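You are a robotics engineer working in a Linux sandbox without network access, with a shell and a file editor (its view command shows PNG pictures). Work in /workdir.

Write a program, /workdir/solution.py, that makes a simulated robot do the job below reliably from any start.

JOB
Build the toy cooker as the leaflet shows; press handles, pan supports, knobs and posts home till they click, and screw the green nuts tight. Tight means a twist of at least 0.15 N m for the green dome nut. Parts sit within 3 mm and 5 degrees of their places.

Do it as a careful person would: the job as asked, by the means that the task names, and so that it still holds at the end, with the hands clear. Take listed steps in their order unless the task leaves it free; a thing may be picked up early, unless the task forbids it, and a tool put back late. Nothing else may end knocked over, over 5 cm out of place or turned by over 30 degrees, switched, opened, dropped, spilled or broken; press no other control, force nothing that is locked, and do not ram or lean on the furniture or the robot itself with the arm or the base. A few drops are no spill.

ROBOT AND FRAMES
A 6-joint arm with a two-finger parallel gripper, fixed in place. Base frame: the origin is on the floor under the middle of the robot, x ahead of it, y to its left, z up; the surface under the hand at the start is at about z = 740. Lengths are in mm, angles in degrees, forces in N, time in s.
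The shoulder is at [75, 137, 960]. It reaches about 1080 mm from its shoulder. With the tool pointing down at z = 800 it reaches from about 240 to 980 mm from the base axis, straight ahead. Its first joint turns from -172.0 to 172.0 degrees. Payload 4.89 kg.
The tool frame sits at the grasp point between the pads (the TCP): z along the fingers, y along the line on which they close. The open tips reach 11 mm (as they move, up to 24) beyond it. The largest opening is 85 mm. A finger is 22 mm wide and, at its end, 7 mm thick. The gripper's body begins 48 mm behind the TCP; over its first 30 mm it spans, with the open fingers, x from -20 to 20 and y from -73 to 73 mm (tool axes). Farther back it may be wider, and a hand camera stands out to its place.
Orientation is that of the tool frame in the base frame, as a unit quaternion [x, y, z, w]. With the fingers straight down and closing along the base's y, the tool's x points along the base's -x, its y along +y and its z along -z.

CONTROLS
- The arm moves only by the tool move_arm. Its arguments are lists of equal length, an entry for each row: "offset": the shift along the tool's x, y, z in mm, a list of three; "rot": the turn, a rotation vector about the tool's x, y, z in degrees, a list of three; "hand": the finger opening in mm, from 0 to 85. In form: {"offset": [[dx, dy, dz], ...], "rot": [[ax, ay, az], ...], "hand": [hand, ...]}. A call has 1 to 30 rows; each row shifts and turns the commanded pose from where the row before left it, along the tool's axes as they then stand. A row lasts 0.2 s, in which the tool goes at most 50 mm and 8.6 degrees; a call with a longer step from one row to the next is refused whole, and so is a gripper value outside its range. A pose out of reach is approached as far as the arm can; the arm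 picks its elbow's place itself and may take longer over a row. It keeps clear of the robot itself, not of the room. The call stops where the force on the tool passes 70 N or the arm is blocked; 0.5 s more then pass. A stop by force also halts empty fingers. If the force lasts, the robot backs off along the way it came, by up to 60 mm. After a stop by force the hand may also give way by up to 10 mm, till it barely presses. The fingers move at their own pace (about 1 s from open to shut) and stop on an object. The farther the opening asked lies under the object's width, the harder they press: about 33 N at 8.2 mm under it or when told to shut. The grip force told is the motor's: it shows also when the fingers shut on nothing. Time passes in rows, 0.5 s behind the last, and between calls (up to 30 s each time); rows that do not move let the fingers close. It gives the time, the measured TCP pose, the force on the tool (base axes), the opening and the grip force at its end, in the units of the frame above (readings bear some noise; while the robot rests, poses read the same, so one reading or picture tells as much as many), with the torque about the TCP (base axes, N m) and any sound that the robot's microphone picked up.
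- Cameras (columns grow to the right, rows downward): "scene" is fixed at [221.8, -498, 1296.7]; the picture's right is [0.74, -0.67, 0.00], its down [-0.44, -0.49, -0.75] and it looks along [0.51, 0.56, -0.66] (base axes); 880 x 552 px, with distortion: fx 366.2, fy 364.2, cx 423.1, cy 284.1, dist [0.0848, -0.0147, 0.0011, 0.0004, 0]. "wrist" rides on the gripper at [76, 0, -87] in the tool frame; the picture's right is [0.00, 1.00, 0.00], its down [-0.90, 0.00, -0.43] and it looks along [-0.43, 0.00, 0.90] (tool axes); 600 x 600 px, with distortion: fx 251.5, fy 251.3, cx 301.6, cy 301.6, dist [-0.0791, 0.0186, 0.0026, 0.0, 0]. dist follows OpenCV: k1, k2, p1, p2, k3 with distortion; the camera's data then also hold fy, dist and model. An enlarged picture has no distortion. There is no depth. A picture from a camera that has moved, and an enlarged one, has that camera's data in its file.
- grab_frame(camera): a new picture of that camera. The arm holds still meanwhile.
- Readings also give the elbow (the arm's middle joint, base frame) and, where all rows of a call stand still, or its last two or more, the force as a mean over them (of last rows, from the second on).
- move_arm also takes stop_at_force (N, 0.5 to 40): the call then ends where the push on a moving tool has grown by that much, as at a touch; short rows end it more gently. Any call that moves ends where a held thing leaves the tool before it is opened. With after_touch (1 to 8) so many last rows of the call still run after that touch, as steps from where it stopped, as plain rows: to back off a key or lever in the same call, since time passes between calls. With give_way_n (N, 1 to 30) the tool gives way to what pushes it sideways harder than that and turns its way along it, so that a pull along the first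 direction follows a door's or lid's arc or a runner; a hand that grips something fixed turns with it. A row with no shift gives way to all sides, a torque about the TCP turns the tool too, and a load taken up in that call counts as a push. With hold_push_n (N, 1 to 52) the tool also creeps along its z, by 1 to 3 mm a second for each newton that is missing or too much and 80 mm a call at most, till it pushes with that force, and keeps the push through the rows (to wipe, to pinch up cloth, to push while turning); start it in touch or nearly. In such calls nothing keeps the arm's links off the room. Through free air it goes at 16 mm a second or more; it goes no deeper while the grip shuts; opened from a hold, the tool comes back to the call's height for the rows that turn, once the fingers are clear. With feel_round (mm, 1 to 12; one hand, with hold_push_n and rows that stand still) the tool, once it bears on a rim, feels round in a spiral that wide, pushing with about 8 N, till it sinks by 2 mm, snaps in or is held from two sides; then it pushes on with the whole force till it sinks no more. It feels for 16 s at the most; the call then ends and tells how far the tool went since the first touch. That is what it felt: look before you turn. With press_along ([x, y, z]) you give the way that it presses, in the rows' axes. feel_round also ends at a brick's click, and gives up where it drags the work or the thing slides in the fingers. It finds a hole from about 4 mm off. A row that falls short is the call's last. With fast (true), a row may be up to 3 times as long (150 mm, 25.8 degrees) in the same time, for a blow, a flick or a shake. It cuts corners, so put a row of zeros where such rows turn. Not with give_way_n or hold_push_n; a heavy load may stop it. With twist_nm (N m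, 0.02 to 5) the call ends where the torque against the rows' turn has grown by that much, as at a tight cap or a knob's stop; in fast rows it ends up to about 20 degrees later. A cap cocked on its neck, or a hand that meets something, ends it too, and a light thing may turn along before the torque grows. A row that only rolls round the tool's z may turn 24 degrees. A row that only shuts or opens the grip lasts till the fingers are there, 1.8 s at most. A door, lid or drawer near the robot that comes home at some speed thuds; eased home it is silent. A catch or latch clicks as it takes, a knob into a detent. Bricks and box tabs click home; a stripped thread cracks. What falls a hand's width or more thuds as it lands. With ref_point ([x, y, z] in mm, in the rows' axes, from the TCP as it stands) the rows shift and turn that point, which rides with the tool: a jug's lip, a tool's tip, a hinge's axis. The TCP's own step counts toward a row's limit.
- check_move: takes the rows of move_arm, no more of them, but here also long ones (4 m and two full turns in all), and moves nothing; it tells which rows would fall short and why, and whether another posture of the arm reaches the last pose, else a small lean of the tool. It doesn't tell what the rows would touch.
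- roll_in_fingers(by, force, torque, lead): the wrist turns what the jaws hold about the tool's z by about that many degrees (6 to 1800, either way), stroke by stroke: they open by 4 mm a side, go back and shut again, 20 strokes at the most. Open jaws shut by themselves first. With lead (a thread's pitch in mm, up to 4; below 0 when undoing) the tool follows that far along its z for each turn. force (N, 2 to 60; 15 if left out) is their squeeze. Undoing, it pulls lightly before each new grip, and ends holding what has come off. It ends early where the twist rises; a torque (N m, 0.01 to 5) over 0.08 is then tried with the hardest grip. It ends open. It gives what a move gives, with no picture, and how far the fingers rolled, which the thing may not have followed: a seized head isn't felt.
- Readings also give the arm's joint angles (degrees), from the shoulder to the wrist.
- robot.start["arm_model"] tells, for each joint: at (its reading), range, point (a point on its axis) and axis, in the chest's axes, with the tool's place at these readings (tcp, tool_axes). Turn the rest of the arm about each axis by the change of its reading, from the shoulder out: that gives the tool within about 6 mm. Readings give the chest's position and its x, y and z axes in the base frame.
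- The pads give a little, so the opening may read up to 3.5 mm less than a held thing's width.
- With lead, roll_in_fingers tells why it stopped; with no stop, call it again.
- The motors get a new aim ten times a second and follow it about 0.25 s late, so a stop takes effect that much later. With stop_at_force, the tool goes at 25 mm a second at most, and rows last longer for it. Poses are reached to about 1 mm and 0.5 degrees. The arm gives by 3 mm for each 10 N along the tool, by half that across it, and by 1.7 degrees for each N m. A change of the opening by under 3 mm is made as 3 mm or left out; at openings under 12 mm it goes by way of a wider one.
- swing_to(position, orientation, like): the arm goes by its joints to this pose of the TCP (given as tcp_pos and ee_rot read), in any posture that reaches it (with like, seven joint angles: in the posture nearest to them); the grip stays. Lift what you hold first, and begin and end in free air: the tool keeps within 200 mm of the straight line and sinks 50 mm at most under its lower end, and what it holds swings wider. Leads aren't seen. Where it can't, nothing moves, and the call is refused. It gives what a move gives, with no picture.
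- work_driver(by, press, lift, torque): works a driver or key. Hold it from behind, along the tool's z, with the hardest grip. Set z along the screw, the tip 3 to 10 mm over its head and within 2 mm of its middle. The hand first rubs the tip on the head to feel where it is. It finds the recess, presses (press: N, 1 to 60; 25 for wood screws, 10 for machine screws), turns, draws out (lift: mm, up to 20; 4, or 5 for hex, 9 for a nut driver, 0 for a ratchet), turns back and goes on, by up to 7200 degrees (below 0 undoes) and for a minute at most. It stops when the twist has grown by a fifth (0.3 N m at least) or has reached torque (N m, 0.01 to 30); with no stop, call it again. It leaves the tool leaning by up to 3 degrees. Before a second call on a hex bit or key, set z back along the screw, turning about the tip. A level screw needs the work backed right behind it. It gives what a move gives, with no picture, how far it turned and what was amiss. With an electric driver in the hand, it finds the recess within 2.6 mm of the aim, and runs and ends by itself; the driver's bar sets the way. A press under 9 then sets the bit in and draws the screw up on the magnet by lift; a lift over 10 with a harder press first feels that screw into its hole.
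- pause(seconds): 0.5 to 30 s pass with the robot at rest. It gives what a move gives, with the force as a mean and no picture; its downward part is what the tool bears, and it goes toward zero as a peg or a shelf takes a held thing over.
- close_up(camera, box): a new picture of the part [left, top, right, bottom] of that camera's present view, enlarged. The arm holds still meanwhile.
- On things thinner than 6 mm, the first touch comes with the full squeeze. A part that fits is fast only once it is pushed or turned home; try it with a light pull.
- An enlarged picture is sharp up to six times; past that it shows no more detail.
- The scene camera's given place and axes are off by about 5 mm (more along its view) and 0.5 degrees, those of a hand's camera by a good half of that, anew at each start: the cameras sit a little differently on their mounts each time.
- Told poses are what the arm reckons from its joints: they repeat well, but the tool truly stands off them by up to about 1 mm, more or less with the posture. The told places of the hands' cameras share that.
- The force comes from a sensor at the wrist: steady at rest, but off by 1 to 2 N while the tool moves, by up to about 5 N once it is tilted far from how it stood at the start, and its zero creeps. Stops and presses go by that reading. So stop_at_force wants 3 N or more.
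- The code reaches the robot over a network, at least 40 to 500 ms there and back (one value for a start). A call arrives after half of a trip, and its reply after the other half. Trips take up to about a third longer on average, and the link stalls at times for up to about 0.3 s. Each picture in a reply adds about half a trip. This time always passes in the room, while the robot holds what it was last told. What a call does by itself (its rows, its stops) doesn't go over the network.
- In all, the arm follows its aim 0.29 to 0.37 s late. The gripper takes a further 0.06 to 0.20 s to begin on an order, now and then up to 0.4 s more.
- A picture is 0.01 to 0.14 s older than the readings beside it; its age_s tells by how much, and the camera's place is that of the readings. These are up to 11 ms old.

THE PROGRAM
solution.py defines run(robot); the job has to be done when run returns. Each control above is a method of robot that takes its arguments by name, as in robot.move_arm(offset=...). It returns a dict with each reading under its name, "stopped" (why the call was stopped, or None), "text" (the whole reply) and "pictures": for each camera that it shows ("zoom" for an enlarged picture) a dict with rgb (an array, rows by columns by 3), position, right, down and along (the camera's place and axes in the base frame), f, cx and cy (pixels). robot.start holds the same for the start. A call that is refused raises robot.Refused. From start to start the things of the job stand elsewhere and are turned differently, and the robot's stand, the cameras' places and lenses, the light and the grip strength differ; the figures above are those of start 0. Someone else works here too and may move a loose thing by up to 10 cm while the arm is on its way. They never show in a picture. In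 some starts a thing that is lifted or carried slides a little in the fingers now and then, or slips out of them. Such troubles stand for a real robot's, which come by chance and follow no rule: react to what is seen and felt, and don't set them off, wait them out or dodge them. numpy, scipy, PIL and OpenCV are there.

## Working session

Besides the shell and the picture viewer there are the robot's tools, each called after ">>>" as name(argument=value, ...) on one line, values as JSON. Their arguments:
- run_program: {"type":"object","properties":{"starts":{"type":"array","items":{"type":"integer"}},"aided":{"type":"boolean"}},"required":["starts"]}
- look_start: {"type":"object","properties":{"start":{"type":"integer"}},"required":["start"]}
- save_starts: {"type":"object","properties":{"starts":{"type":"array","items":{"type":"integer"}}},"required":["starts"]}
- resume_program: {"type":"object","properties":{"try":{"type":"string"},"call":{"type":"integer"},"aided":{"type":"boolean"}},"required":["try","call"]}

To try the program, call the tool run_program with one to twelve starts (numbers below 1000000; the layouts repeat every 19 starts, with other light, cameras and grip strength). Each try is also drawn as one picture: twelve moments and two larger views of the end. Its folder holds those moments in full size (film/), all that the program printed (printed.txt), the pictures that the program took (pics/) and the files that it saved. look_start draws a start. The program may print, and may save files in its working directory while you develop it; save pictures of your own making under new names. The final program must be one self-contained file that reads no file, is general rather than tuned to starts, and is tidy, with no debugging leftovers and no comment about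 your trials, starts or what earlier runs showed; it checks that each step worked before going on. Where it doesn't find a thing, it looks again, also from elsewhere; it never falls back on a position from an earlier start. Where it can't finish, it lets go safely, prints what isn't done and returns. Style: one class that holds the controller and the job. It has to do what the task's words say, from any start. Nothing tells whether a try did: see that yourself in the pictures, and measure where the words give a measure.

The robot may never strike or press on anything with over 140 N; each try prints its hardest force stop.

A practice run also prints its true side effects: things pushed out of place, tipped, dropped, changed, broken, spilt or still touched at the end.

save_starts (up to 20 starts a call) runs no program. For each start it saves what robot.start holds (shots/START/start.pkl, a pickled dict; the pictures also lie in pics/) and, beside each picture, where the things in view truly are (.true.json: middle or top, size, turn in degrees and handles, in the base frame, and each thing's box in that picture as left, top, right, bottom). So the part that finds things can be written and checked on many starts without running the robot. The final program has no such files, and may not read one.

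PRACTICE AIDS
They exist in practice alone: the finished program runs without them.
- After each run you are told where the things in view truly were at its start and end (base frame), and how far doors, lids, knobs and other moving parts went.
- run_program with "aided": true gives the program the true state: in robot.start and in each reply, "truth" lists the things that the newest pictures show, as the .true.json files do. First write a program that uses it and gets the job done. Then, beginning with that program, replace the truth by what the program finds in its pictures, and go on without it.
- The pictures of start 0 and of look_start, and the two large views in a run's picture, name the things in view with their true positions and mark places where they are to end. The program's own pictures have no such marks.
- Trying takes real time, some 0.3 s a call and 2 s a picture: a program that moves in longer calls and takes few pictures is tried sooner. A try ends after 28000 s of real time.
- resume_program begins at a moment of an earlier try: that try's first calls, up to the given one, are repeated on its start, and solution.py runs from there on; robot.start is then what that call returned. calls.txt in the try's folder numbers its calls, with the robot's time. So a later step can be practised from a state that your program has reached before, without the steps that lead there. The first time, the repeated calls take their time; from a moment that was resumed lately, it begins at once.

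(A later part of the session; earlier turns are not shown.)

```bash
cd /workdir && cat src/10_*.py src/20_*.py
```

```text
"""Builds the toy cooker from its parts, as the leaflet shows.

Lengths are in mm and angles in degrees. A pose is a 4 x 4 matrix. A shape is a list of convex
solids, each given by its corners; the same shapes serve to find things in the hand camera's
pictures and to keep the hand clear of them.
"""
import itertools
from types import SimpleNamespace

import cv2
import numpy as np
from scipy import ndimage
from scipy.optimize import least_squares
from scipy.spatial.transform import Rotation


def pose(x=0.0, y=0.0, z=0.0, yaw=0.0, pitch=0.0, roll=0.0):
    T = np.eye(4)
    T[:3, :3] = Rotation.from_euler("ZYX", [yaw, pitch, roll], degrees=True).as_matrix()
    T[:3, 3] = x, y, z
    return T


def twist(v):
    """The pose for a shift and a rotation vector."""
    T = np.eye(4)
    T[:3, :3] = cv2.Rodrigues(np.radians(np.asarray(v[3:], float)))[0]
    T[:3, 3] = v[:3]
    return T


def untwist(T):
    return np.r_[T[:3, 3], Rotation.from_matrix(T[:3, :3]).as_rotvec(degrees=True)]


def inverse(T):
    S = np.eye(4)
    S[:3, :3] = T[:3, :3].T
    S[:3, 3] = -T[:3, 3] @ T[:3, :3]
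    return S


def carry(T, points):
    return np.asarray(points, float) @ T[:3, :3].T + T[:3, 3]


def shifted(T, shift):
    S = T.copy()
    S[:3, 3] += shift
    return S


def yaw_of(T):
    return np.degrees(np.arctan2(T[1, 0], T[0, 0]))


def apart(A, B):
    """Distance and angle between two poses."""
    v = untwist(inverse(A) @ B)
    return np.linalg.norm(v[:3]), np.linalg.norm(v[3:])


UP = np.array([0.0, 0.0, 1.0])
DOWN = pose(pitch=180)


# ---------------------------------------------------------------------------------------- shapes

def box(x0, x1, y0, y1, z0, z1):
    return np.array(list(itertools.product((x0, x1), (y0, y1), (z0, z1))), float)


def slab(length, width, z0, z1, x=0.0, y=0.0):
    return box(x - length / 2, x + length / 2, y - width / 2, y + width / 2, z0, z1)


def lathe(profile, x=0.0, y=0.0, sides=36):
    a = np.arange(sides) * 2 * np.pi / sides
    return np.concatenate([np.c_[x + r * np.cos(a), y + r * np.sin(a), np.full(sides, z)]
                           for r, z in profile])


def rounded(length, width, radius, z):
    ring = lathe([(radius, z)], sides=32) @ pose(yaw=5.6)[:3, :3]
    return ring + np.sign(ring) * [length / 2 - radius, width / 2 - radius, 0]


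def tube(path, radius):
    ball = lathe([(radius * np.cos(a), radius * np.sin(a)) for a in np.linspace(-1.4, 1.4, 9)],
                 sides=16)
    return [np.r_[ball + a, ball + b] for a, b in zip(path, path[1:])]


def solids(paint, *corner_sets, mark=0):
    """A mark is a flat patch, such as a dot or the mouth of a hole, that faces up (1) or down (-1)."""
    return [SimpleNamespace(corners=c, paint=paint, mark=mark) for c in corner_sets]


def bore(radius, z, mark, x=0.0):
    return solids("hole", lathe([(radius, z)], x), mark=mark)


def spout_shape():
    quarter = np.linspace(0, np.pi / 2, 4)
    path = np.array([(0, 0, 29)]
                    + [(0, -13.3 * (1 - np.cos(a)), 40.5 + 13.3 * np.sin(a)) for a in quarter]
                    + [(0, -26.3 - 8 * np.sin(a), 45.8 + 8 * np.cos(a)) for a in quarter])
    return (solids("wood", slab(11.9, 11.9, -15, 0))
            + solids("steel", lathe([(10.2, 0), (10.2, 4), (8.8, 6)]),
                     lathe([(8.8, 0), (8.8, 28), (7.8, 29)]),
                     lathe([(4.9, 37.3), (4.9, 46)], y=-34.3), *tube(path, 5)))


PEGS = solids("wood", *[lathe([(4, 0), (4, 8.6), (2.7, 10)], x, y, 16)
                        for x, y in ((-128, 25), (-42, 25), (33, -62), (108, -62))],
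              *[lathe(profile, x, 12, 20) for x in (33, 108)
                for profile in ([(7, 0), (7, 8), (5.5, 9.5)], [(4, 9), (4, 17.2), (2.7, 18.5)])])


def body_shape():
    dots = [lathe([(0.87 + 0.28 * i, 0)], x + 19.8 * np.cos(a), -62 + 19.8 * np.sin(a), sides=12)
            for x in (33, 108) for i, a in enumerate(np.radians(222 - 44 * np.arange(7)))]
    holes = [slab(82.8, 55.9, 0, 0, -85, -35), slab(12.6, 12.6, 0, 0, -85, 25),
             slab(16.6, 12.6, 0, 0, -132, 78), slab(16.6, 12.6, 0, 0, 132, 78)]
    return (solids("white", slab(300, 190, 0, 0), mark=1) + solids("hole", *holes, mark=1)
            + solids("red", *dots, mark=1) + PEGS)


def finger_tip(opening):
    """How far the finger tips reach beyond the TCP."""
    return 11.0 + 0.935 * (np.sqrt(57.15 ** 2 - (opening / 2 - 4.9) ** 2) - 43.04)


def hand_shape(opening):
    """Fingers, links and palm, which the hand camera sees, then the housings behind them."""
    tip, half = finger_tip(opening), opening / 2
    pad = np.r_[box(-11, 11, half, half + 7, tip, tip),
                box(-11, 11, half, half + 13, tip - 20, tip - 38)]
    links = np.r_[box(-14, 14, half + 4, half + 22, tip - 38, tip - 38),
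                  box(-20, 20, half + 2, half + 32, tip - 54, tip - 62),
                  box(-20, 20, 10, 45 + 0.65 * half, -75, -75)]
    return solids("dark", pad, pad * [1, -1, 1], links, links * [1, -1, 1],
                  box(-20, 20, -40, 40, -48, -78), lathe([(40, -78), (40, -200)], sides=12),
                  box(-62, 62, -20, 20, -85, -135),
                  carry(pose(76, 0, -87, pitch=-25.5), box(-18, 18, -20, 20, -32, 0)))


def grip(width, floor, yaw, lean=0.0, at=0.0, ahead=0.0, cost=0.0, skew=0.0):
    """A way to hold a thing that lies on a level face. The tool leans about the line on which the
    fingers close, with the pads' lowest corner at the height floor, at a place along the thing's
    x and so far ahead of it. If the fingers come askew (approach), they swing the thing into line
    (pose) as they close."""
    side = np.sign(lean)
    T = (pose(ahead + side * 11 * (1 - abs(lean) / 45), 0, floor, pitch=180 + lean)
         @ pose(11 * side, 0, -finger_tip(width - 2)))
    span = (width + 22 * abs(np.sin(np.radians(skew)))) / np.cos(np.radians(skew))
    return SimpleNamespace(pose=pose(at, yaw=yaw) @ T, approach=pose(at, yaw=yaw + skew) @ T,
                           width=width, ajar=min(max(span + 14, 24), 85), lean=lean, skew=skew,
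                           cost=cost)


LEANS = (0, -12, 12, -21, 21, -28, 28, -34, 34, -42, 42)
ANY_YAW = range(0, 360, 15)


def grips(width, floor, yaws=(0, 180), leans=LEANS, at=0.0, ahead=0.0, cost=0.0, skews=(0,)):
    return [grip(width, floor, yaw, lean, at, ahead, cost + abs(lean) / 2 + abs(skew) / 3, skew)
            for lean in leans for yaw in yaws for skew in skews]


def tipping(width, reach, yaws=(0,), floor=2.0):
    """Grips for turning a thing over by a right angle. The fingers point, up to reach, toward the
    side that is to go down, and lean the other way when it is down."""
    found = []
    for side, lean, cost in ((1, 45, 0), (1, 52, 1), (-1, 45, 1), (-1, 36, 2), (1, 58, 3)):
        ahead = 22 * np.cos(np.radians(lean)) - reach - 11 * (1 - lean / 45)
        found += [grip(width, floor, yaw + 90 * (side + 1), side * lean, 0, side * ahead, cost)
                  for yaw in yaws]
    return found


def lying(T, holds=(), tips=()):
    """A way in which a thing rests, with the grips for it. If it has to be turned over before it
    can go to its seat, tips are the grips for that."""
    return SimpleNamespace(pose=T, holds=holds, tips=tips)


def round_rests(radius, height=None):
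    """Upright, on its side and, if it has a flat top at that height, upside down."""
    width = 2 * radius
    rests = [lying(np.eye(4), grips(width, 3, ANY_YAW)),
             lying(pose(z=radius, pitch=-90), grips(width, radius - 8, at=-6, skews=(0, -15, 15)),
                   tipping(width, -2, floor=max(radius - 15, 2)))]
    if height:
        rests.append(lying(pose(z=height, roll=180), rests[0].holds,
                           tipping(width, radius - 2, ANY_YAW)))
    return rests


def kind(shape, paint, turn, rests=(lying(np.eye(4)),), entry=0.0, clicks=False, count=1, flip=0.0):
    """turn: the smallest turn that leaves it looking the same (0 if round); entry: how far over
    its seat it first meets it; flip: its height, if it is the same upside down."""
    corners = np.concatenate([s.corners for s in shape])
    twins = [pose(yaw=yaw) for yaw in range(0, 360, turn or 2)]
    twins += [T @ pose(z=flip, roll=180) for T in twins if flip]
    return SimpleNamespace(shape=shape, paint=paint, turn=turn, rests=rests, entry=entry,
                           clicks=clicks, count=count, twins=np.array(twins), corners=corners,
                           middle=(corners.min(0) + corners.max(0)) / 2, span=np.ptp(corners, axis=0).max(),
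                           radius=np.linalg.norm(corners, axis=1).max() + 10)


HANDLE = lathe([(11.9, 0), (11.9, 15), (11.1, 17.2), (9, 18)])
DOME = [(12.9, 0)] + [(12.9 * np.cos(a), 12 + 13.5 * np.sin(a)) for a in np.linspace(0, 1.5, 7)]
SPOUT_GRIPS = (tipping(18.6, -5) + grips(18.6, 2, at=-16, cost=8, skews=(0, -15, 15))
               + grips(20, 2, at=-6, cost=9, skews=(-28, 28, -42, 42)))
SUPPORT_GRIPS = (grips(30, 3, range(45, 360, 90), (0,)) + grips(57.6, 2.5, range(0, 360, 90), cost=6)
                 + grips(21.4, 7, range(45, 360, 90), (-34, 34, -40, 40), cost=12))
RAIL_GRIPS = (grips(34, 2, ahead=-20)
              + [g for x in (-115, -70, 70, 115) for g in grips(34, 2, at=x, cost=abs(x) / 10)])
KINDS = {
    "body": kind(body_shape(), "white", 360, [lying(pose(z=60))]),
    "leaflet": kind(solids("white", carry(pose(pitch=-64), box(0, 297, -210, 210, 0, 0)), mark=1),
                    "white", 360),
    "block": kind(solids("wood", slab(270, 90, 0, 20))
                  + solids("hole", slab(13.8, 13.8, 20, 20, 90, -25), mark=1), "wood", 360),
    "rail": kind(solids("blue", slab(300, 34, 0, 10)) + bore(3.6, 10, 1, -132) + bore(3.6, 10, 1, 132)
                 + bore(3.6, 0, -1, -132) + bore(3.6, 0, -1, 132), "blue", 180,
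                 [lying(np.eye(4), RAIL_GRIPS)], entry=19, flip=10),
    "ring": kind(solids("red", lathe([(28, 0), (28, 9.2), (27.2, 10)])) + bore(7.6, 10, 1)
                 + bore(7.6, 0, -1), "red", 0, round_rests(28), entry=18.5, count=2, flip=10),
    "sink": kind(solids("steel", np.r_[rounded(84, 57.8, 8, 32), rounded(84, 57.8, 8, 30),
                                       rounded(73, 52, 8, 0)]) + bore(7, 3, 1), "steel", 180,
                 [lying(np.eye(4), grips(57.8, 22, skews=(0, -15, 15)))], entry=18),
    "support": kind(solids("dark", lathe([(10.7, 0), (10.7, 11.5)]), slab(57.6, 5.6, 1, 12.8),
                           slab(5.6, 57.6, 1, 12.8)), "dark", 90, [lying(np.eye(4), SUPPORT_GRIPS)],
                    entry=8.5, clicks=True, count=2),
    "spout": kind(spout_shape(), "steel", 360,
                  [lying(pose(z=10.8, pitch=-4.2, roll=6 * side) @ pose(roll=90 * (side - 1))
                         @ pose(pitch=-90), SPOUT_GRIPS) for side in (1, -1)], entry=15),
    "knob": kind(solids("yellow", lathe([(15, 0), (15, 15.5), (12.7, 18)])) + bore(4.3, 0, -1),
                 "yellow", 0, round_rests(14.8, 18), entry=10, clicks=True, count=2),
    "red handle": kind(solids("red", HANDLE) + bore(4.3, 0, -1), "red", 0, round_rests(12, 18),
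                       entry=10, clicks=True),
    "blue handle": kind(solids("blue", HANDLE) + bore(4.3, 0, -1), "blue", 0, round_rests(12, 18),
                        entry=10, clicks=True),
    "nut": kind(solids("green", lathe(DOME)) + bore(3.3, 0, -1), "green", 0, round_rests(13),
                entry=9, count=2),
    "post": kind(solids("wood", slab(22, 6.6, 0, 90, y=-6.6), slab(22, 6.6, 0, 90, y=6.6),
                        slab(12, 8, 0, 90), slab(16, 12, -15, 0))
                 + solids("stud", lathe([(3, 90), (3, 108), (2, 109)])), "wood", 180,
                 [lying(np.eye(4), grips(20, 56))]
                 + [lying(pose(z=21 - width / 2, pitch=-90) @ pose(yaw=yaw),
                          tipping(width, -40) + grips(width, 3, at=-45, cost=8, skews=(0, -15, 15)))
                    for width, yaw in ((20, 0), (22, 90))], entry=15, clicks=True, count=2),
    "panel": kind(solids("wood", slab(250, 5, 0, 88)), "wood", 180,
                  [lying(np.eye(4), grips(5, 60, ahead=-20)), lying(pose(0, 44, 2.5, roll=90))],
                  entry=90, flip=88),
}

# The leaflet's steps: each part and its seat, from the middle of the body's top (x to the
# cooker's right, y to its back).
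STEPS = (("sink", pose(-85, -35, -18)), ("spout", pose(-85, 25)),
         ("red handle", pose(-128, 25)), ("blue handle", pose(-42, 25)),
         ("ring", pose(33, 12)), ("ring", pose(108, 12)),
         ("support", pose(33, 12, 10)), ("support", pose(108, 12, 10)),
         ("knob", pose(33, -62)), ("knob", pose(108, -62)),
         ("post", pose(-132, 78)), ("post", pose(132, 78)),
         ("panel", pose(0, 78)), ("rail", pose(0, 78, 90)),
         ("nut", pose(-132, 78, 100)), ("nut", pose(132, 78, 100)))
FIXTURES = ("body", "leaflet", "block")
LOOSE = ("rail", "ring", "sink", "support", "spout", "knob", "red handle", "blue handle", "nut")
RACKED = (("post", pose(-90, -25, 20, yaw=90)), ("post", pose(0, -25, 20, yaw=90)),
          ("panel", pose(0, 25, 4)))

# What a thing fills beyond the shape by which it is seen.
BULK = {
    "body": solids("white", slab(300, 190, -60, 0)) + PEGS,
    "leaflet": solids("white", np.r_[KINDS["leaflet"].shape[0].corners, box(150, 150, -210, 210, 0, 0)]),
}


def bulk(name):
    return BULK.get(name) or [s for s in KINDS[name].shape if not s.mark]


# Colours are taken against the table's, as log red/green, log blue/green and log brightness.
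# For each paint: which pixels bear it, and the change of colour on entering it at an edge.
PAINTS = {
    "table": (lambda r, b, v: (abs(r) < 0.09) & (b < 0.09) & (b > -0.16), (0.0, 0.0, 0.0)),
    "white": (lambda r, b, v: (r + b > 0.17) & (abs(r - b) < 0.2) & (v > -0.15), (0.8, 0.8, 1.2)),
    "steel": (lambda r, b, v: (r + b > 0.14) & (abs(r - b) < 0.25) & (v > -0.6), (3.0, 3.0, 0.0)),
    "stud": (lambda r, b, v: (r + b > 0.14) & (abs(r - b) < 0.25), (-1.0, 2.0, 0.0)),
    "dark": (lambda r, b, v: (r + b > 0.12) & (abs(r - b) < 0.3) & (v < -0.3), (0.7, 0.7, -1.2)),
    "hole": (lambda r, b, v: v < -1.5, (0.0, 0.0, -2.5)),
    "wood": (lambda r, b, v: (r > 0.16) & (r < 0.55) & (b < -0.05) & (b > -0.6), (2.0, -1.5, 0.0)),
    "red": (lambda r, b, v: r > 0.6, (1.2, 0.0, 0.0)),
    "blue": (lambda r, b, v: (b > 0.3) & (r < -0.15), (-0.9, 1.1, 0.0)),
    "yellow": (lambda r, b, v: (b < -0.6) & (r > 0.08), (0.4, -0.9, 0.0)),
    "green": (lambda r, b, v: (r < -0.2) & (b < -0.17), (-1.3, -1.3, 0.0)),
}
CHANGES = np.array([change for _, change in PAINTS.values()])
```

```bash
cd /workdir && cat src/30_*.py
```

```text
class Setback(Exception):
    """A step did not work as meant; it may work when tried again."""


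class CookerBuilder:
    """The controller and the job."""

    def __init__(self, robot):
        self.robot = robot
        self.now = robot.start
        self.aim = self.tool()
        self.opening = 85.0
        self.held = None
        self.clicks = 0
        self.things = []
        self.lost = None
        self.unsure = False
        self.table = None
        self.table_z = 740.0
        self.table_colour = None
        self.lens = robot.start["pictures"]["wrist"]
        self.mounts = [inverse(self.aim) @ self.told_camera(self.lens)]
        self.mount = self.mounts[0]
        self.mount_error = np.eye(4)
        self.clouds = {}
        self.read_arm_model(robot.start["arm_model"])

    # ------------------------------------------------------------------------------- kinematics

    def read_arm_model(self, model):
        point, axis = np.array(model["point"]), np.array(model["axis"])
        side = axis[1]
        flat = point - np.outer(point @ side, side)
        self.shoulder = np.array(self.now["chest position"]) + point[0]
        self.side_offset = (point[5] - point[0]) @ side
        self.upper_arm, self.forearm = (np.linalg.norm(flat[b] - flat[a]) for a, b in ((1, 3), (3, 4)))
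        self.wrist_length = abs((point[6] - point[4]) @ axis[5])
        self.hand_length = (np.array(model["tcp"]) - point[5]) @ axis[6]
        self.joint_range = np.array(model["range"])[[0, 1, 3, 4, 5, 6]] + [4, -4]
        self.joint_range[2, 0] = 12
        self.joint_range[4] = 25, 155

    def joints_for(self, T, slack=0.0):
        """The six joint angles for a tool pose, or None if it is out of reach."""
        x, z = T[:3, 0], T[:3, 2]
        w = T[:3, 3] - self.hand_length * z - self.shoulder
        if np.hypot(w[0], w[1]) < self.side_offset + 60:
            return None
        base = np.arctan2(w[1], w[0]) - np.arcsin(self.side_offset / np.hypot(w[0], w[1]))
        out = np.array([np.cos(base), np.sin(base), 0])
        side = np.array([-out[1], out[0], 0])
        lean = np.arctan2(z @ out, -z[2])
        back = -np.cos(lean) * out - np.sin(lean) * UP
        c = w + self.wrist_length * back
        r, h, a, b = c @ out, c[2], self.upper_arm, self.forearm
        bend = (r * r + h * h - a * a - b * b) / (2 * a * b)
        if abs(bend) > 1 + slack / 100:
            return None
        bend = np.clip(bend, -1, 1)
        elbow = np.arccos(bend)
        lift = np.arctan2(r, h) - np.arctan2(b * np.sin(elbow), a + b * bend)
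        q = np.degrees([base, lift, elbow, lift + elbow + lean, np.arccos(np.clip(z @ side, -1, 1)),
                        np.arctan2(-T[:3, 1] @ back, x @ back)])
        low, high = self.joint_range.T
        return q if np.all((q >= low - slack) & (q <= high + slack)) else None

    def frames_at(self, q):
        """The poses of the elbow, the first wrist joint and the tool."""
        elbow = pose(*self.shoulder, yaw=q[0], pitch=q[1]) @ pose(z=self.upper_arm, pitch=q[2])
        wrist = elbow @ pose(z=self.forearm, pitch=-q[3])
        tool = (wrist @ pose(self.wrist_length, self.side_offset, roll=90 - q[4]) @ DOWN
                @ pose(z=self.hand_length, yaw=q[5]))
        return elbow, wrist, tool

    # -------------------------------------------------------------------------------- clearance

    FACES = np.r_[lathe([(1, 0)], sides=12), [UP, -UP], lathe([(0.9, 0.436)], sides=4)]

    @staticmethod
    def cloud(shape, spacing=9.0):
        """Points spread over the solids of a shape."""
        points = []
        for solid in shape:
            c = solid.corners
            c = c[np.random.default_rng(0).permutation(len(c))[:24]]
            a, b = np.triu_indices(len(c), 1)
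            t = np.linspace(0, 1, int(np.ptp(c, axis=0).max() / spacing) + 2)[:, None, None]
            p = (c[a] * t + c[b] * (1 - t)).reshape(-1, 3)
            points += [c, p[np.unique(np.floor(p / spacing), axis=0, return_index=True)[1]]]
        return np.concatenate(points)

    def hand_cloud(self, opening):
        key = round(opening)
        if key not in self.clouds:
            hand = hand_shape(key)
            self.clouds[key] = np.r_[self.cloud(hand[:2], 5), self.cloud(hand[2:], 14)]
        return self.clouds[key]

    def part_cloud(self, name):
        if name not in self.clouds:
            self.clouds[name] = self.cloud(KINDS[name].shape)
        return self.clouds[name]

    def others(self, *but):
        return [thing for thing in self.things if not any(thing is other for other in but)]

    def faces(self, name):
        """For each solid of a thing, how far it reaches in each of the directions FACES."""
        if ("faces", name) not in self.clouds:
            self.clouds["faces", name] = np.array([(s.corners @ self.FACES.T).max(0) for s in bulk(name)])
        return self.clouds["faces", name]

    def gap(self, points, thing, close=False):
        """Each point's distance from a thing, up to 70. In close work, room over its top counts
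        for more, since heights are known best."""
        gaps, faces = np.full(len(points), 70.0), self.faces(thing.name)
        heights = carry(inverse(thing.pose), points) @ self.FACES.T
        near = (heights - faces.max(0)).max(1) < 70
        beyond = heights[near, None] - faces
        if close:
            beyond[..., 12] = self.headroom(beyond[..., 12])
        gaps[near] = np.minimum(beyond.max(2).min(1), 70)
        return gaps

    @staticmethod
    def headroom(height):
        return np.where(height > 0, 12 * height, height)

    def distance(self, points, ignore=(), close=False):
        """Each point's distance from the nearest thing or wall, up to 70."""
        nearest = np.full(len(points), 70.0)
        if self.table is not None:
            local = carry(inverse(self.table.pose), points)
            nearest = np.minimum(nearest, self.table.half[0] - local[:, 0])
            nearest = np.minimum(nearest, self.table.half[1] + 70 - abs(local[:, 1]))
        low, high = points.min(0), points.max(0)
        for thing in self.others(*ignore):
            away = np.linalg.norm(thing.pose[:3, 3] - np.clip(thing.pose[:3, 3], low, high))
            if away < KINDS[thing.name].radius + 70:
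                nearest = np.minimum(nearest, self.gap(points, thing, close))
        return nearest

    def clearance(self, T, opening, ignore=(), load=False, close=False):
        """The room round the arm and hand (and its load) at a pose; -inf if out of reach."""
        q = self.joints_for(T)
        if q is None:
            return -np.inf
        hand = carry(T, self.hand_cloud(opening))
        behind = (hand - T[:3, 3]) @ T[:3, 2] < -30
        tips, housings = hand[~behind], hand[behind]
        if load and self.held:
            tips = np.r_[tips, carry(T @ self.held.pose, self.part_cloud(self.held.name))]
        elbow, wrist, _ = self.frames_at(q)
        links = np.r_[carry(T, np.linspace([0, 0, -200], [0, 0, -self.hand_length - 25], 3)),
                      carry(wrist, np.linspace([0, -25, 0], [0, self.side_offset, 0], 5)),
                      carry(wrist, np.linspace([-25, self.side_offset, 0], [70, self.side_offset, 0], 4)),
                      carry(elbow, np.linspace([0, 7, 90], [0, 7, self.forearm], 9))]
        arm = min(self.distance(links).min(), links[:, 2].min() - self.table_z)
        return min(self.distance(tips, ignore, close).min(), self.distance(housings, ignore).min(),
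                   self.headroom(tips[:, 2].min() - self.table_z), housings[:, 2].min() - self.table_z,
                   arm - 44 if arm < 70 else 70)

    # ----------------------------------------------------------------------------------- motion

    def tool(self):
        """The tool's pose as last read."""
        T = pose(*self.now["tcp_pos"])
        T[:3, :3] = Rotation.from_quat(self.now["ee_rot"]).as_matrix()
        return T

    def call(self, control, **arguments):
        """Uses a control, listens for clicks and notes when the load is lost."""
        self.now = getattr(self.robot, control)(**arguments)
        self.clicks += "snap" in self.now["text"]
        held = self.held
        if held and ("left the tool" in self.now["text"] or not self.grips(held.hold)):
            self.held, self.aim = None, self.tool()
            self.lost = self.thing(held.name, self.aim @ held.pose)
            raise Setback(f"the {held.name} slipped out of the fingers")
        return self.now

    def grips(self, hold):
        return self.now["grip_width"] > max(hold.width - 7.5, 1.5)

    def send(self, path, still=2, **options):
        """Goes through the poses of a path, a row each; tells why it was stopped, if it was."""
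        path = list(path) or [self.aim]
        path += path[-1:] * still
        for first in range(0, len(path), 30):
            batch = path[first:first + 30]
            rows = np.array([untwist(inverse(a) @ b) for a, b in zip([self.aim] + batch, batch)])
            rows = np.round(rows, 5) + 0.0
            self.call("move_arm", offset=rows[:, :3].tolist(), rot=rows[:, 3:].tolist(),
                      hand=[float(self.opening)] * len(rows), **options)
            self.aim = batch[-1]
            if self.now["stopped"] or "hold_push_n" in options or "give_way_n" in options:
                self.aim = self.tool()
            if self.now["stopped"]:
                return self.now["stopped"]
        return None

    @staticmethod
    def line(A, B, step=40.0):
        v = untwist(inverse(A) @ B)
        n = int(max(np.linalg.norm(v[:3]) / step, np.linalg.norm(v[3:]) / 7.5)) + 1
        return [A @ twist(v * (i + 1) / n) for i in range(n)]

    def move(self, T, step=40.0, **options):
        return self.send(self.line(self.aim, T, step), **options)

    def arc(self, A, B, step):
        """The path on which the joints turn evenly."""
        qa, qb = self.joints_for(A, slack=12), self.joints_for(B, slack=12)
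        if qa is None or qb is None:
            raise Setback("a pose is out of reach")
        for n in itertools.count(len(self.line(A, B, step))):
            path = [self.frames_at(qa + (qb - qa) * (i + 1) / n)[2] for i in range(n)]
            gaps = np.array([apart(a, b) for a, b in zip([A] + path, path)])
            if gaps[:, 0].max() <= step + 4 and gaps[:, 1].max() <= 8:
                return path

    def raised(self, T, z, pull=0.0):
        """T at the height z, drawn toward the shoulder by pull or as the reach demands."""
        inward = (self.shoulder - T[:3, 3]) * [1, 1, 0]
        for more in range(0, 240, 15):
            S = shifted(T, (z - T[2, 3]) * UP + (pull + more) * inward / np.linalg.norm(inward))
            if self.joints_for(S) is not None:
                break
        return S

    def route(self, A, B, step):
        """A path from A to B over what is in the way. A load is carried low, so that it would not
        fall far; the empty hand goes high."""
        def room(T):
            return self.clearance(T, self.opening, load=True)

        ends = min(room(A), room(B))
        far = np.linalg.norm((A - B)[:2, 3]) > 70
        wanted = 24.0 if far else np.clip(ends - 2, 4, 24)
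        lowest = self.table_z + (190 if far and not self.held else 42)
        points = self.hand_cloud(self.opening)
        if self.held:
            points = np.r_[points, carry(self.held.pose, self.part_cloud(self.held.name))]
        across, best, best_room = [A] + self.arc(A, B, step), None, -np.inf
        for pull in (0, 50, 120):
            heights = []
            for T in across:
                floor = max(min(A[2, 3], B[2, 3]), lowest - (points @ T[2, :3]).min())
                rooms = {}
                for z in floor + np.arange(0, 320, 12):
                    rooms[z] = room(self.raised(T, z, pull))
                    if rooms[z] >= wanted:
                        break
                heights.append(max(rooms, key=rooms.get))
            heights[0], heights[-1] = max(heights[0], A[2, 3]), max(heights[-1], B[2, 3])
            rows = np.arange(len(across))
            slope = 0.9 * step * np.maximum(abs(rows - rows[:, None]) - 1, 0)
            stops = [self.raised(T, z, pull) for T, z in zip(across, (heights - slope).max(1))]
            path = [T for a, b in zip([A] + stops, stops + [B]) if max(apart(a, b)) > 0.01
                    for T in self.line(a, b, 48)]
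            least = min(map(room, path), default=ends)
            if least > best_room:
                best, best_room = path, least
            if least >= min(ends - 3, wanted - 8):
                break
        if best_room < min(ends - 3, 4):
            raise Setback("no free way for the arm")
        return best

    def travel(self, T):
        """Goes to a pose in free air."""
        if apart(self.aim, self.tool())[0] > 2:
            self.aim = self.tool()
        if self.send(self.route(self.aim, T, 30.0 if self.held else 40.0), still=3):
            raise Setback("the arm was stopped on its way")

    def trim(self, T, within=0.5):
        """Corrects the aim till the tool reads as standing at T."""
        for _ in range(4):
            error = untwist(inverse(self.tool()) @ T)
            sideways = (T[:3, 3] - self.tool()[:3, 3]) * [1, 1, 0.4]
            if np.linalg.norm(sideways) < within and np.linalg.norm(error[3:]) < 0.9 * within:
                break
            self.move(self.aim @ twist(error * (1.0 if np.linalg.norm(error[:3]) > 1.5 else 0.6)))

    def set_fingers(self, opening):
        self.opening = float(np.clip(opening, 0, 85))
        self.send([], still=3)
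        for _ in range(4):
            before = self.now["grip_width"]
            if abs(before - self.opening) < 1.5:
                break
            self.send([], still=1)
            if abs(self.now["grip_width"] - before) < 0.3:
                break
```

```bash
cd /workdir && cat src/40_*.py
```

```text
    # --------------------------------------------------------------------------------- pictures

    @staticmethod
    def told_camera(picture):
        T = pose(*picture["position"])
        axes = np.array([picture["right"], picture["down"], picture["along"]]).T
        T[:3, :3] = Rotation.from_matrix(axes).as_matrix()
        return T

    def view_of(self, picture):
        """A hand camera picture without distortion, with its colours against the table's."""
        rgb = np.asarray(picture["rgb"], np.float32)
        K = np.array([[picture["f"], 0, picture["cx"]],
                      [0, picture.get("fy", picture["f"]), picture["cy"]], [0, 0, 1]])
        if np.any(picture.get("dist", 0)):
            rgb = cv2.undistort(rgb, K, np.asarray(picture["dist"], float))
        rgb = cv2.GaussianBlur(rgb, (0, 0), 0.7)
        log = np.log(rgb + 12)
        tint = np.dstack([log[..., 0] - log[..., 1], log[..., 2] - log[..., 1], log.mean(2)])
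        view = SimpleNamespace(rgb=rgb, tint=tint, K=K, told=self.told_camera(picture),
                               opening=self.now["grip_width"], load=self.held)
        self.mounts.append(inverse(self.tool()) @ view.told)
        first = self.mounts[0]
        self.mount = first @ twist(np.mean([untwist(inverse(first) @ M) for M in self.mounts], 0))
        if self.table_colour is not None:
            view.tint = tint - self.table_colour
        return view

    def wide_view(self):
        return self.view_of(self.robot.grab_frame(camera="wrist")["pictures"]["wrist"])

    def close_view(self, points, margin):
        """An enlarged picture that holds these points and so many mm round them."""
        lens = self.lens
        local = carry(inverse(self.tool() @ self.mount @ self.mount_error), points)
        local[:, 2] = np.maximum(local[:, 2], 20)
        ray = np.clip(local[:, :2] / local[:, 2:], -1.4, 1.4)
        r2 = (ray ** 2).sum(1, keepdims=True)
        uv = ray * (1 + lens["dist"][0] * r2 + lens["dist"][1] * r2 ** 2) * lens["f"]
        uv += lens["cx"], lens["cy"]
        pad, size = margin * lens["f"] / local[:, 2:], lens["rgb"].shape[0]
        low, high = np.clip((uv - pad).min(0), 0, size), np.clip((uv + pad).max(0), 0, size)
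        side = int(np.clip((high - low).max(), size / 6, size))
        if side > 0.85 * size:
            return self.wide_view()
        left, top = np.clip((low + high - side) / 2, 0, size - side).astype(int).tolist()
        reply = self.robot.close_up(camera="wrist", box=[left, top, left + side, top + side])
        return self.view_of(reply["pictures"]["zoom"])

    def camera(self, view):
        return view.told @ self.mount_error

    def tool_in(self, view):
        return view.told @ inverse(self.mount)

    def project(self, view, points):
        local = carry(inverse(self.camera(view)), points)
        return (local @ view.K.T)[..., :2] / np.maximum(local[..., 2:], 5)

    def silhouette(self, view, T, shape, shrink=1):
        """The pixels that a shape fills, in a picture made smaller by a factor."""
        mask = np.zeros(np.array(view.rgb.shape[:2]) // shrink, np.uint8)
        to_camera = inverse(self.camera(view)) @ T
        for solid in shape:
            local = carry(to_camera, solid.corners)
            local = local[local[:, 2] > 5]
            if len(local) > 2:
                uv = (local @ view.K.T)[:, :2] / local[:, 2:] / shrink
                cv2.fillConvexPoly(mask, cv2.convexHull(np.round(uv * 4).astype(np.int32)), 1, shift=2)
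        return mask

    def cover(self, view, bodies=(), load=True):
        """The pixels that the hand, its load and these (pose, shape) pairs may fill."""
        tool = self.tool_in(view)
        bodies = [(tool, hand_shape(view.opening)[:6]), *bodies]
        if load and view.load:
            bodies.append((tool @ view.load.pose, KINDS[view.load.name].shape))
        mask = np.max([self.silhouette(view, T, shape) for T, shape in bodies], axis=0)
        grow = 2 * int(view.K[0, 0] / 250 + 1) + 1
        return cv2.dilate(mask, np.ones((grow, grow), np.uint8)) > 0

    def maskers(self, paint, z, ignore=()):
        """The known solids that may hide something at the level z, or be taken for its paint."""
        alike = ("white", "steel") if paint in ("white", "steel") else (paint,)
        return [(t.pose, [s for s in bulk(t.name) if s.paint in alike or t.name == "panel"
                          or carry(t.pose, s.corners)[:, 2].max() > z]) for t in self.others(*ignore)]

    def hidden(self, eye, points, ignore=()):
        """Which of the points the known things hide from an eye."""
        ray = eye - points
        starts = points + 2.5 * ray / np.linalg.norm(ray, axis=1, keepdims=True)
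        hidden = np.zeros(len(points), bool)
        for thing in self.others(*ignore):
            heights = carry(inverse(thing.pose), np.r_[[eye], starts]) @ self.FACES.T
            faces = self.faces(thing.name) + 1
            faces = faces[~(heights.min(0) > faces).any(1)]
            rise = (heights[0] - heights[1:])[:, None] + 1e-9
            t = (faces - heights[1:, None]) / rise
            enter = np.where(rise < 0, t, 0).max(2, initial=0)
            hidden |= (enter < np.where(rise > 0, t, 1).min(2, initial=1)).any(1)
        return hidden

    @staticmethod
    def painted(view, paint):
        return PAINTS[paint][0](*np.moveaxis(view.tint, 2, 0))

    # -------------------------------------------------------------- finding things, to a few mm

    def plan_view(self, views, paint, z, corner, size, step, hidden=()):
        """A map of the level z from above: the share of the pictures that show a paint there."""
        x, y = np.meshgrid(*[corner[i] + step * np.arange(int(size[i] / step)) for i in (0, 1)])
        grid = np.dstack([x, y, np.full(x.shape, z)])
        total, weights = np.zeros(x.shape), np.full(x.shape, 1e-6)
        for view in views:
            uv = self.project(view, grid).astype(np.float32)
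            layers = np.dstack([self.painted(view, paint), ~self.cover(view, hidden)]).astype(np.float32)
            seen = cv2.remap(layers, uv, None, cv2.INTER_LINEAR)
            ray = grid - self.camera(view)[:3, 3]
            weight = seen[..., 1] * (ray[..., 2] ** 2 / (ray ** 2).sum(2)) ** 5
            total += weight * seen[..., 0]
            weights += weight
        return (total / weights).astype(np.float32)

    @staticmethod
    def template(name, T, step):
        """What a thing looks like on the map: plus where it is, minus round it."""
        shape = [s for s in KINDS[name].shape if not s.mark or s.mark * T[2, 2] > 0.5]
        if name == "leaflet":
            shape = solids("white", box(0, 40, -210, 210, 0, 0))
        band = 20 if name in ("body", "leaflet", "block") else 9
        flat = [carry(T, s.corners)[:, :2] / step for s in shape]
        half = (np.abs(np.concatenate(flat)).max(0) + band / step + 1).astype(int)
        layers = np.zeros((3, 2 * half[1] + 1, 2 * half[0] + 1), np.uint8)
        for solid, corners in zip(shape, flat):
            layer = 0 if solid.paint == KINDS[name].paint else 1 if solid.paint == "hole" else 2
            hull = cv2.convexHull(np.round((corners + half) * 8).astype(np.int32))
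            cv2.fillConvexPoly(layers[layer], hull, 1, shift=3)
        own, holes, other = layers > 0
        outside = ndimage.distance_transform_edt(~(own | other)) * step
        minus = holes | ((outside > band / 3) & (outside <= band))
        plus = own & ~holes
        if name == "leaflet":
            ahead = np.moveaxis(np.indices(own.shape)[::-1], 0, 2) - half
            minus &= ahead @ T[:2, 0] * step < 20
        return (plus / plus.sum() - minus / minus.sum()).astype(np.float32)

    def spot(self, views, name, rests, most, level=0.0, region=None, ignore=()):
        """The likeliest places of a kind of thing that lies in one of these ways, so high over the
        table: (score, pose) pairs."""
        what = KINDS[name]
        corner, size = region or self.table_region()
        step = 4.0 if what.span > 200 else 2.0
        top = carry(rests[0].pose, what.corners)[:, 2].max()
        z = self.table_z + level + {"body": 60, "leaflet": 0, "sink": 26}.get(name, 0.65 * top)
        chart = self.plan_view(views, what.paint, z, corner, size, step,
                               self.maskers(what.paint, self.table_z + level + 4, ignore))
        rows, columns = np.indices(chart.shape)
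        spots = np.dstack([corner[0] + columns * step, corner[1] + rows * step, 0 * rows])
        chart *= self.on_table(spots, -40 if name in ("body", "leaflet") else 8)
        options = []
        for rest in rests:
            turn = what.turn if abs(rest.pose[2, 2]) > 0.9 else 360
            yaws = np.arange(0, turn or 1, 3 if what.span > 200 else 7.5)
            if name == "leaflet":
                yaws = yaw_of(self.table.pose) + np.arange(-30, 31, 2)
            options += [pose(yaw=yaw) @ rest.pose for yaw in yaws]
        best, choice = np.full(chart.shape, -1, np.float32), np.zeros(chart.shape, int)
        for i, T in enumerate(options):
            score = cv2.filter2D(chart, -1, self.template(name, T, step), borderType=cv2.BORDER_CONSTANT)
            choice[score > best] = i
            best = np.maximum(best, score)
        best = cv2.GaussianBlur(best, (0, 0), 1.0)
        found = []
        while len(found) < most and best.max() > 0.15:
            row, column = np.unravel_index(best.argmax(), best.shape)
            place = pose(*spots[row, column, :2], self.table_z + level)
            found.append((float(best[row, column]), place @ options[choice[row, column]]))
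            cv2.circle(best, (int(column), int(row)), int(max(0.6 * what.span, 25) / step), -1, -1)
        return found

    # ------------------------------------------------- fitting outlines, to a fraction of a mm

    def outline(self, view, shape, T, cover, ignore):
        """Points on the visible outline of a shape: where they are on it, their pixels, the
        outward normals there and the numbers of their paints."""
        eye, to_camera = self.camera(view)[:3, 3], inverse(self.camera(view)) @ T
        height = carry(inverse(T), eye)[2]
        shape = [s for s in shape if s.mark * (height - s.corners[:, 2].mean()) >= 0]
        pixels = [self.project(view, carry(T, s.corners)).astype(np.float32) for s in shape]
        hulls = [cv2.convexHull(p, returnPoints=False)[:, 0] for p in pixels]
        sides = []
        for p, hull in zip(pixels, hulls):
            edge = p[np.roll(hull, -1)] - p[hull]
            length = np.linalg.norm(edge, axis=1) + 1e-6
            sides.append((p[hull], length, edge[:, ::-1] * [1, -1] / length[:, None]))
        found = [np.zeros((0, 8))]
        for k, (solid, hull, (_, length, normals)) in enumerate(zip(shape, hulls, sides)):
            run = np.r_[0, np.cumsum(length)]
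            at = np.linspace(0, run[-1], int(np.clip(run[-1] / 4, 8, 500)), endpoint=False) + 0.3
            i = np.clip(np.searchsorted(run, at) - 1, 0, len(hull) - 1)
            t = np.clip((at - run[i]) / length[i], 0, 1)[:, None]
            a, b = solid.corners[hull[i]], solid.corners[np.roll(hull, -1)[i]]
            depth = [np.maximum(carry(to_camera, c)[:, 2:], 5) for c in (a, b)]
            points = a + (b - a) * t * depth[0] / (t * depth[0] + (1 - t) * depth[1])
            uv = self.project(view, carry(T, points))
            keep = np.all((uv > 5) & (uv < np.array(cover.shape[::-1]) - 6), axis=1)
            keep[keep] = ~cover[uv[keep, 1].astype(int), uv[keep, 0].astype(int)]
            for m, (start, _, out) in enumerate(sides):
                if m != k and not solid.mark and not shape[m].mark:
                    beyond = (uv @ out.T - (start * out).sum(1)).max(1)
                    keep &= beyond > (0.5 if m < k else -0.5)
            paint = np.full(len(uv), list(PAINTS).index(solid.paint))
            found.append(np.c_[points, uv, normals[i], paint][keep])
        found = np.concatenate(found)
        found = found[~self.hidden(eye, carry(T, found[:, :3]), ignore)]
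        return found[:, :3], found[:, 3:5], found[:, 5:7], found[:, 7].astype(int)

    @staticmethod
    def edges(view, uv, normals, paints, reach):
        """How far along each normal the nearest fitting edge lies, and whether there is one.
        Where a thing is seen against its own colour, any sharp edge fits."""
        s, row = np.arange(-reach - 3, reach + 3.01, 0.5), np.arange(len(uv))
        xy = (uv[:, None] + normals[:, None] * s[None, :, None]).astype(np.float32)
        rgb, tint = (cv2.remap(image, xy, None, cv2.INTER_LINEAR, borderMode=cv2.BORDER_REPLICATE)
                     for image in (view.rgb, view.tint))
        slope = np.linalg.norm(ndimage.gaussian_filter1d(rgb, 1.5, axis=1, order=1), axis=2)
        colour = (tint * CHANGES[paints, None]).sum(2)
        drop = -9 * ndimage.gaussian_filter1d(colour, 3, axis=1, order=1)
        alike = np.array([bears(*tint[:, -1].T) for bears, _ in PAINTS.values()])[paints, row]
        drop = np.where(alike[:, None] & (slope > 1.2), np.maximum(drop, 0.3), drop)
        strength = slope * np.clip(drop, 0, 0.6)
        peaks = (strength >= np.roll(strength, 1, 1)) & (strength >= np.roll(strength, -1, 1))
        k = np.argmax(strength * peaks * np.exp(-(s / reach) ** 2) * (abs(s) <= reach), axis=1)
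        k = np.clip(k, 1, len(s) - 2)
        a, b, c = strength[row, k - 1], strength[row, k], strength[row, k + 1]
        offset = s[k] + np.clip(0.25 * (a - c) / np.minimum(a - 2 * b + c, -1e-6), -0.5, 0.5)
        return offset, (abs(s[k]) <= reach) & (drop[row, k] > 0.15) & (slope[row, k] > 0.7)

    def fit(self, views, name, T, spread, reaches, ignore=(), axes=None):
        """Moves a thing till its outline lies on the pictures' edges. spread tells how far it may
        be off along and about the axes (0: not at all), reaches how far to look for edges. Gives
        the pose, the share of the outline that was found, and found less missed points as worth."""
        frame = shifted(np.eye(4), carry(T, KINDS[name].middle)) if axes is None else axes
        free = np.flatnonzero(spread)
        stiffness = np.r_[np.asarray(spread, float)[free], 0.15] ** -2
        local, v, found, total = inverse(frame) @ T, np.zeros(6), 0, 1
        covers = [self.cover(view, load=axes is None) for view in views]
        for reach in np.repeat(reaches, 2):
            T = frame @ twist(v) @ local
            nudged = [frame @ twist(v + 0.01 * np.eye(6)[i]) @ local for i in free]
            rows, total = [], 0
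            for view, cover in zip(views, covers):
                points, uv, normals, paints = self.outline(view, KINDS[name].shape, T, cover, ignore)
                if len(points) == 0:
                    continue
                total += len(points)
                scale = view.K[0, 0] / np.median(carry(inverse(self.camera(view)) @ T, points)[:, 2])
                pixels = np.clip(reach * scale, 2, 80)
                offset, good = self.edges(view, uv, normals, paints, pixels)
                slopes = [((self.project(view, carry(S, points)) - uv) * normals).sum(1) / 0.01
                          for S in nudged]
                rows.append(np.column_stack([offset, np.full(len(uv), pixels), *slopes,
                                             np.full(len(uv), scale)])[good])
            if sum(map(len, rows)) < 12:
                return SimpleNamespace(pose=T, share=0.0, worth=-total)
            data = np.concatenate(rows)
            offset, pixels, J = data[:, 0], data[:, 1], data[:, 2:]
            change = np.zeros(len(stiffness))
            for _ in range(6):
                weight = 0.05 / (1 + ((offset - J @ change) / np.maximum(pixels / 4, 0.7)) ** 2) ** 2
                change = np.linalg.solve((J.T * weight) @ J + np.diag(stiffness),
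                                         (J.T * weight) @ offset - np.r_[v[free], 0] * stiffness)
            v[free] += change[:-1]
            found = np.sum(abs(offset - J @ change) < np.maximum(0.55 * J[:, -1], 1.0))
        return SimpleNamespace(pose=frame @ twist(v) @ local, share=found / total, worth=2 * found - total)
```

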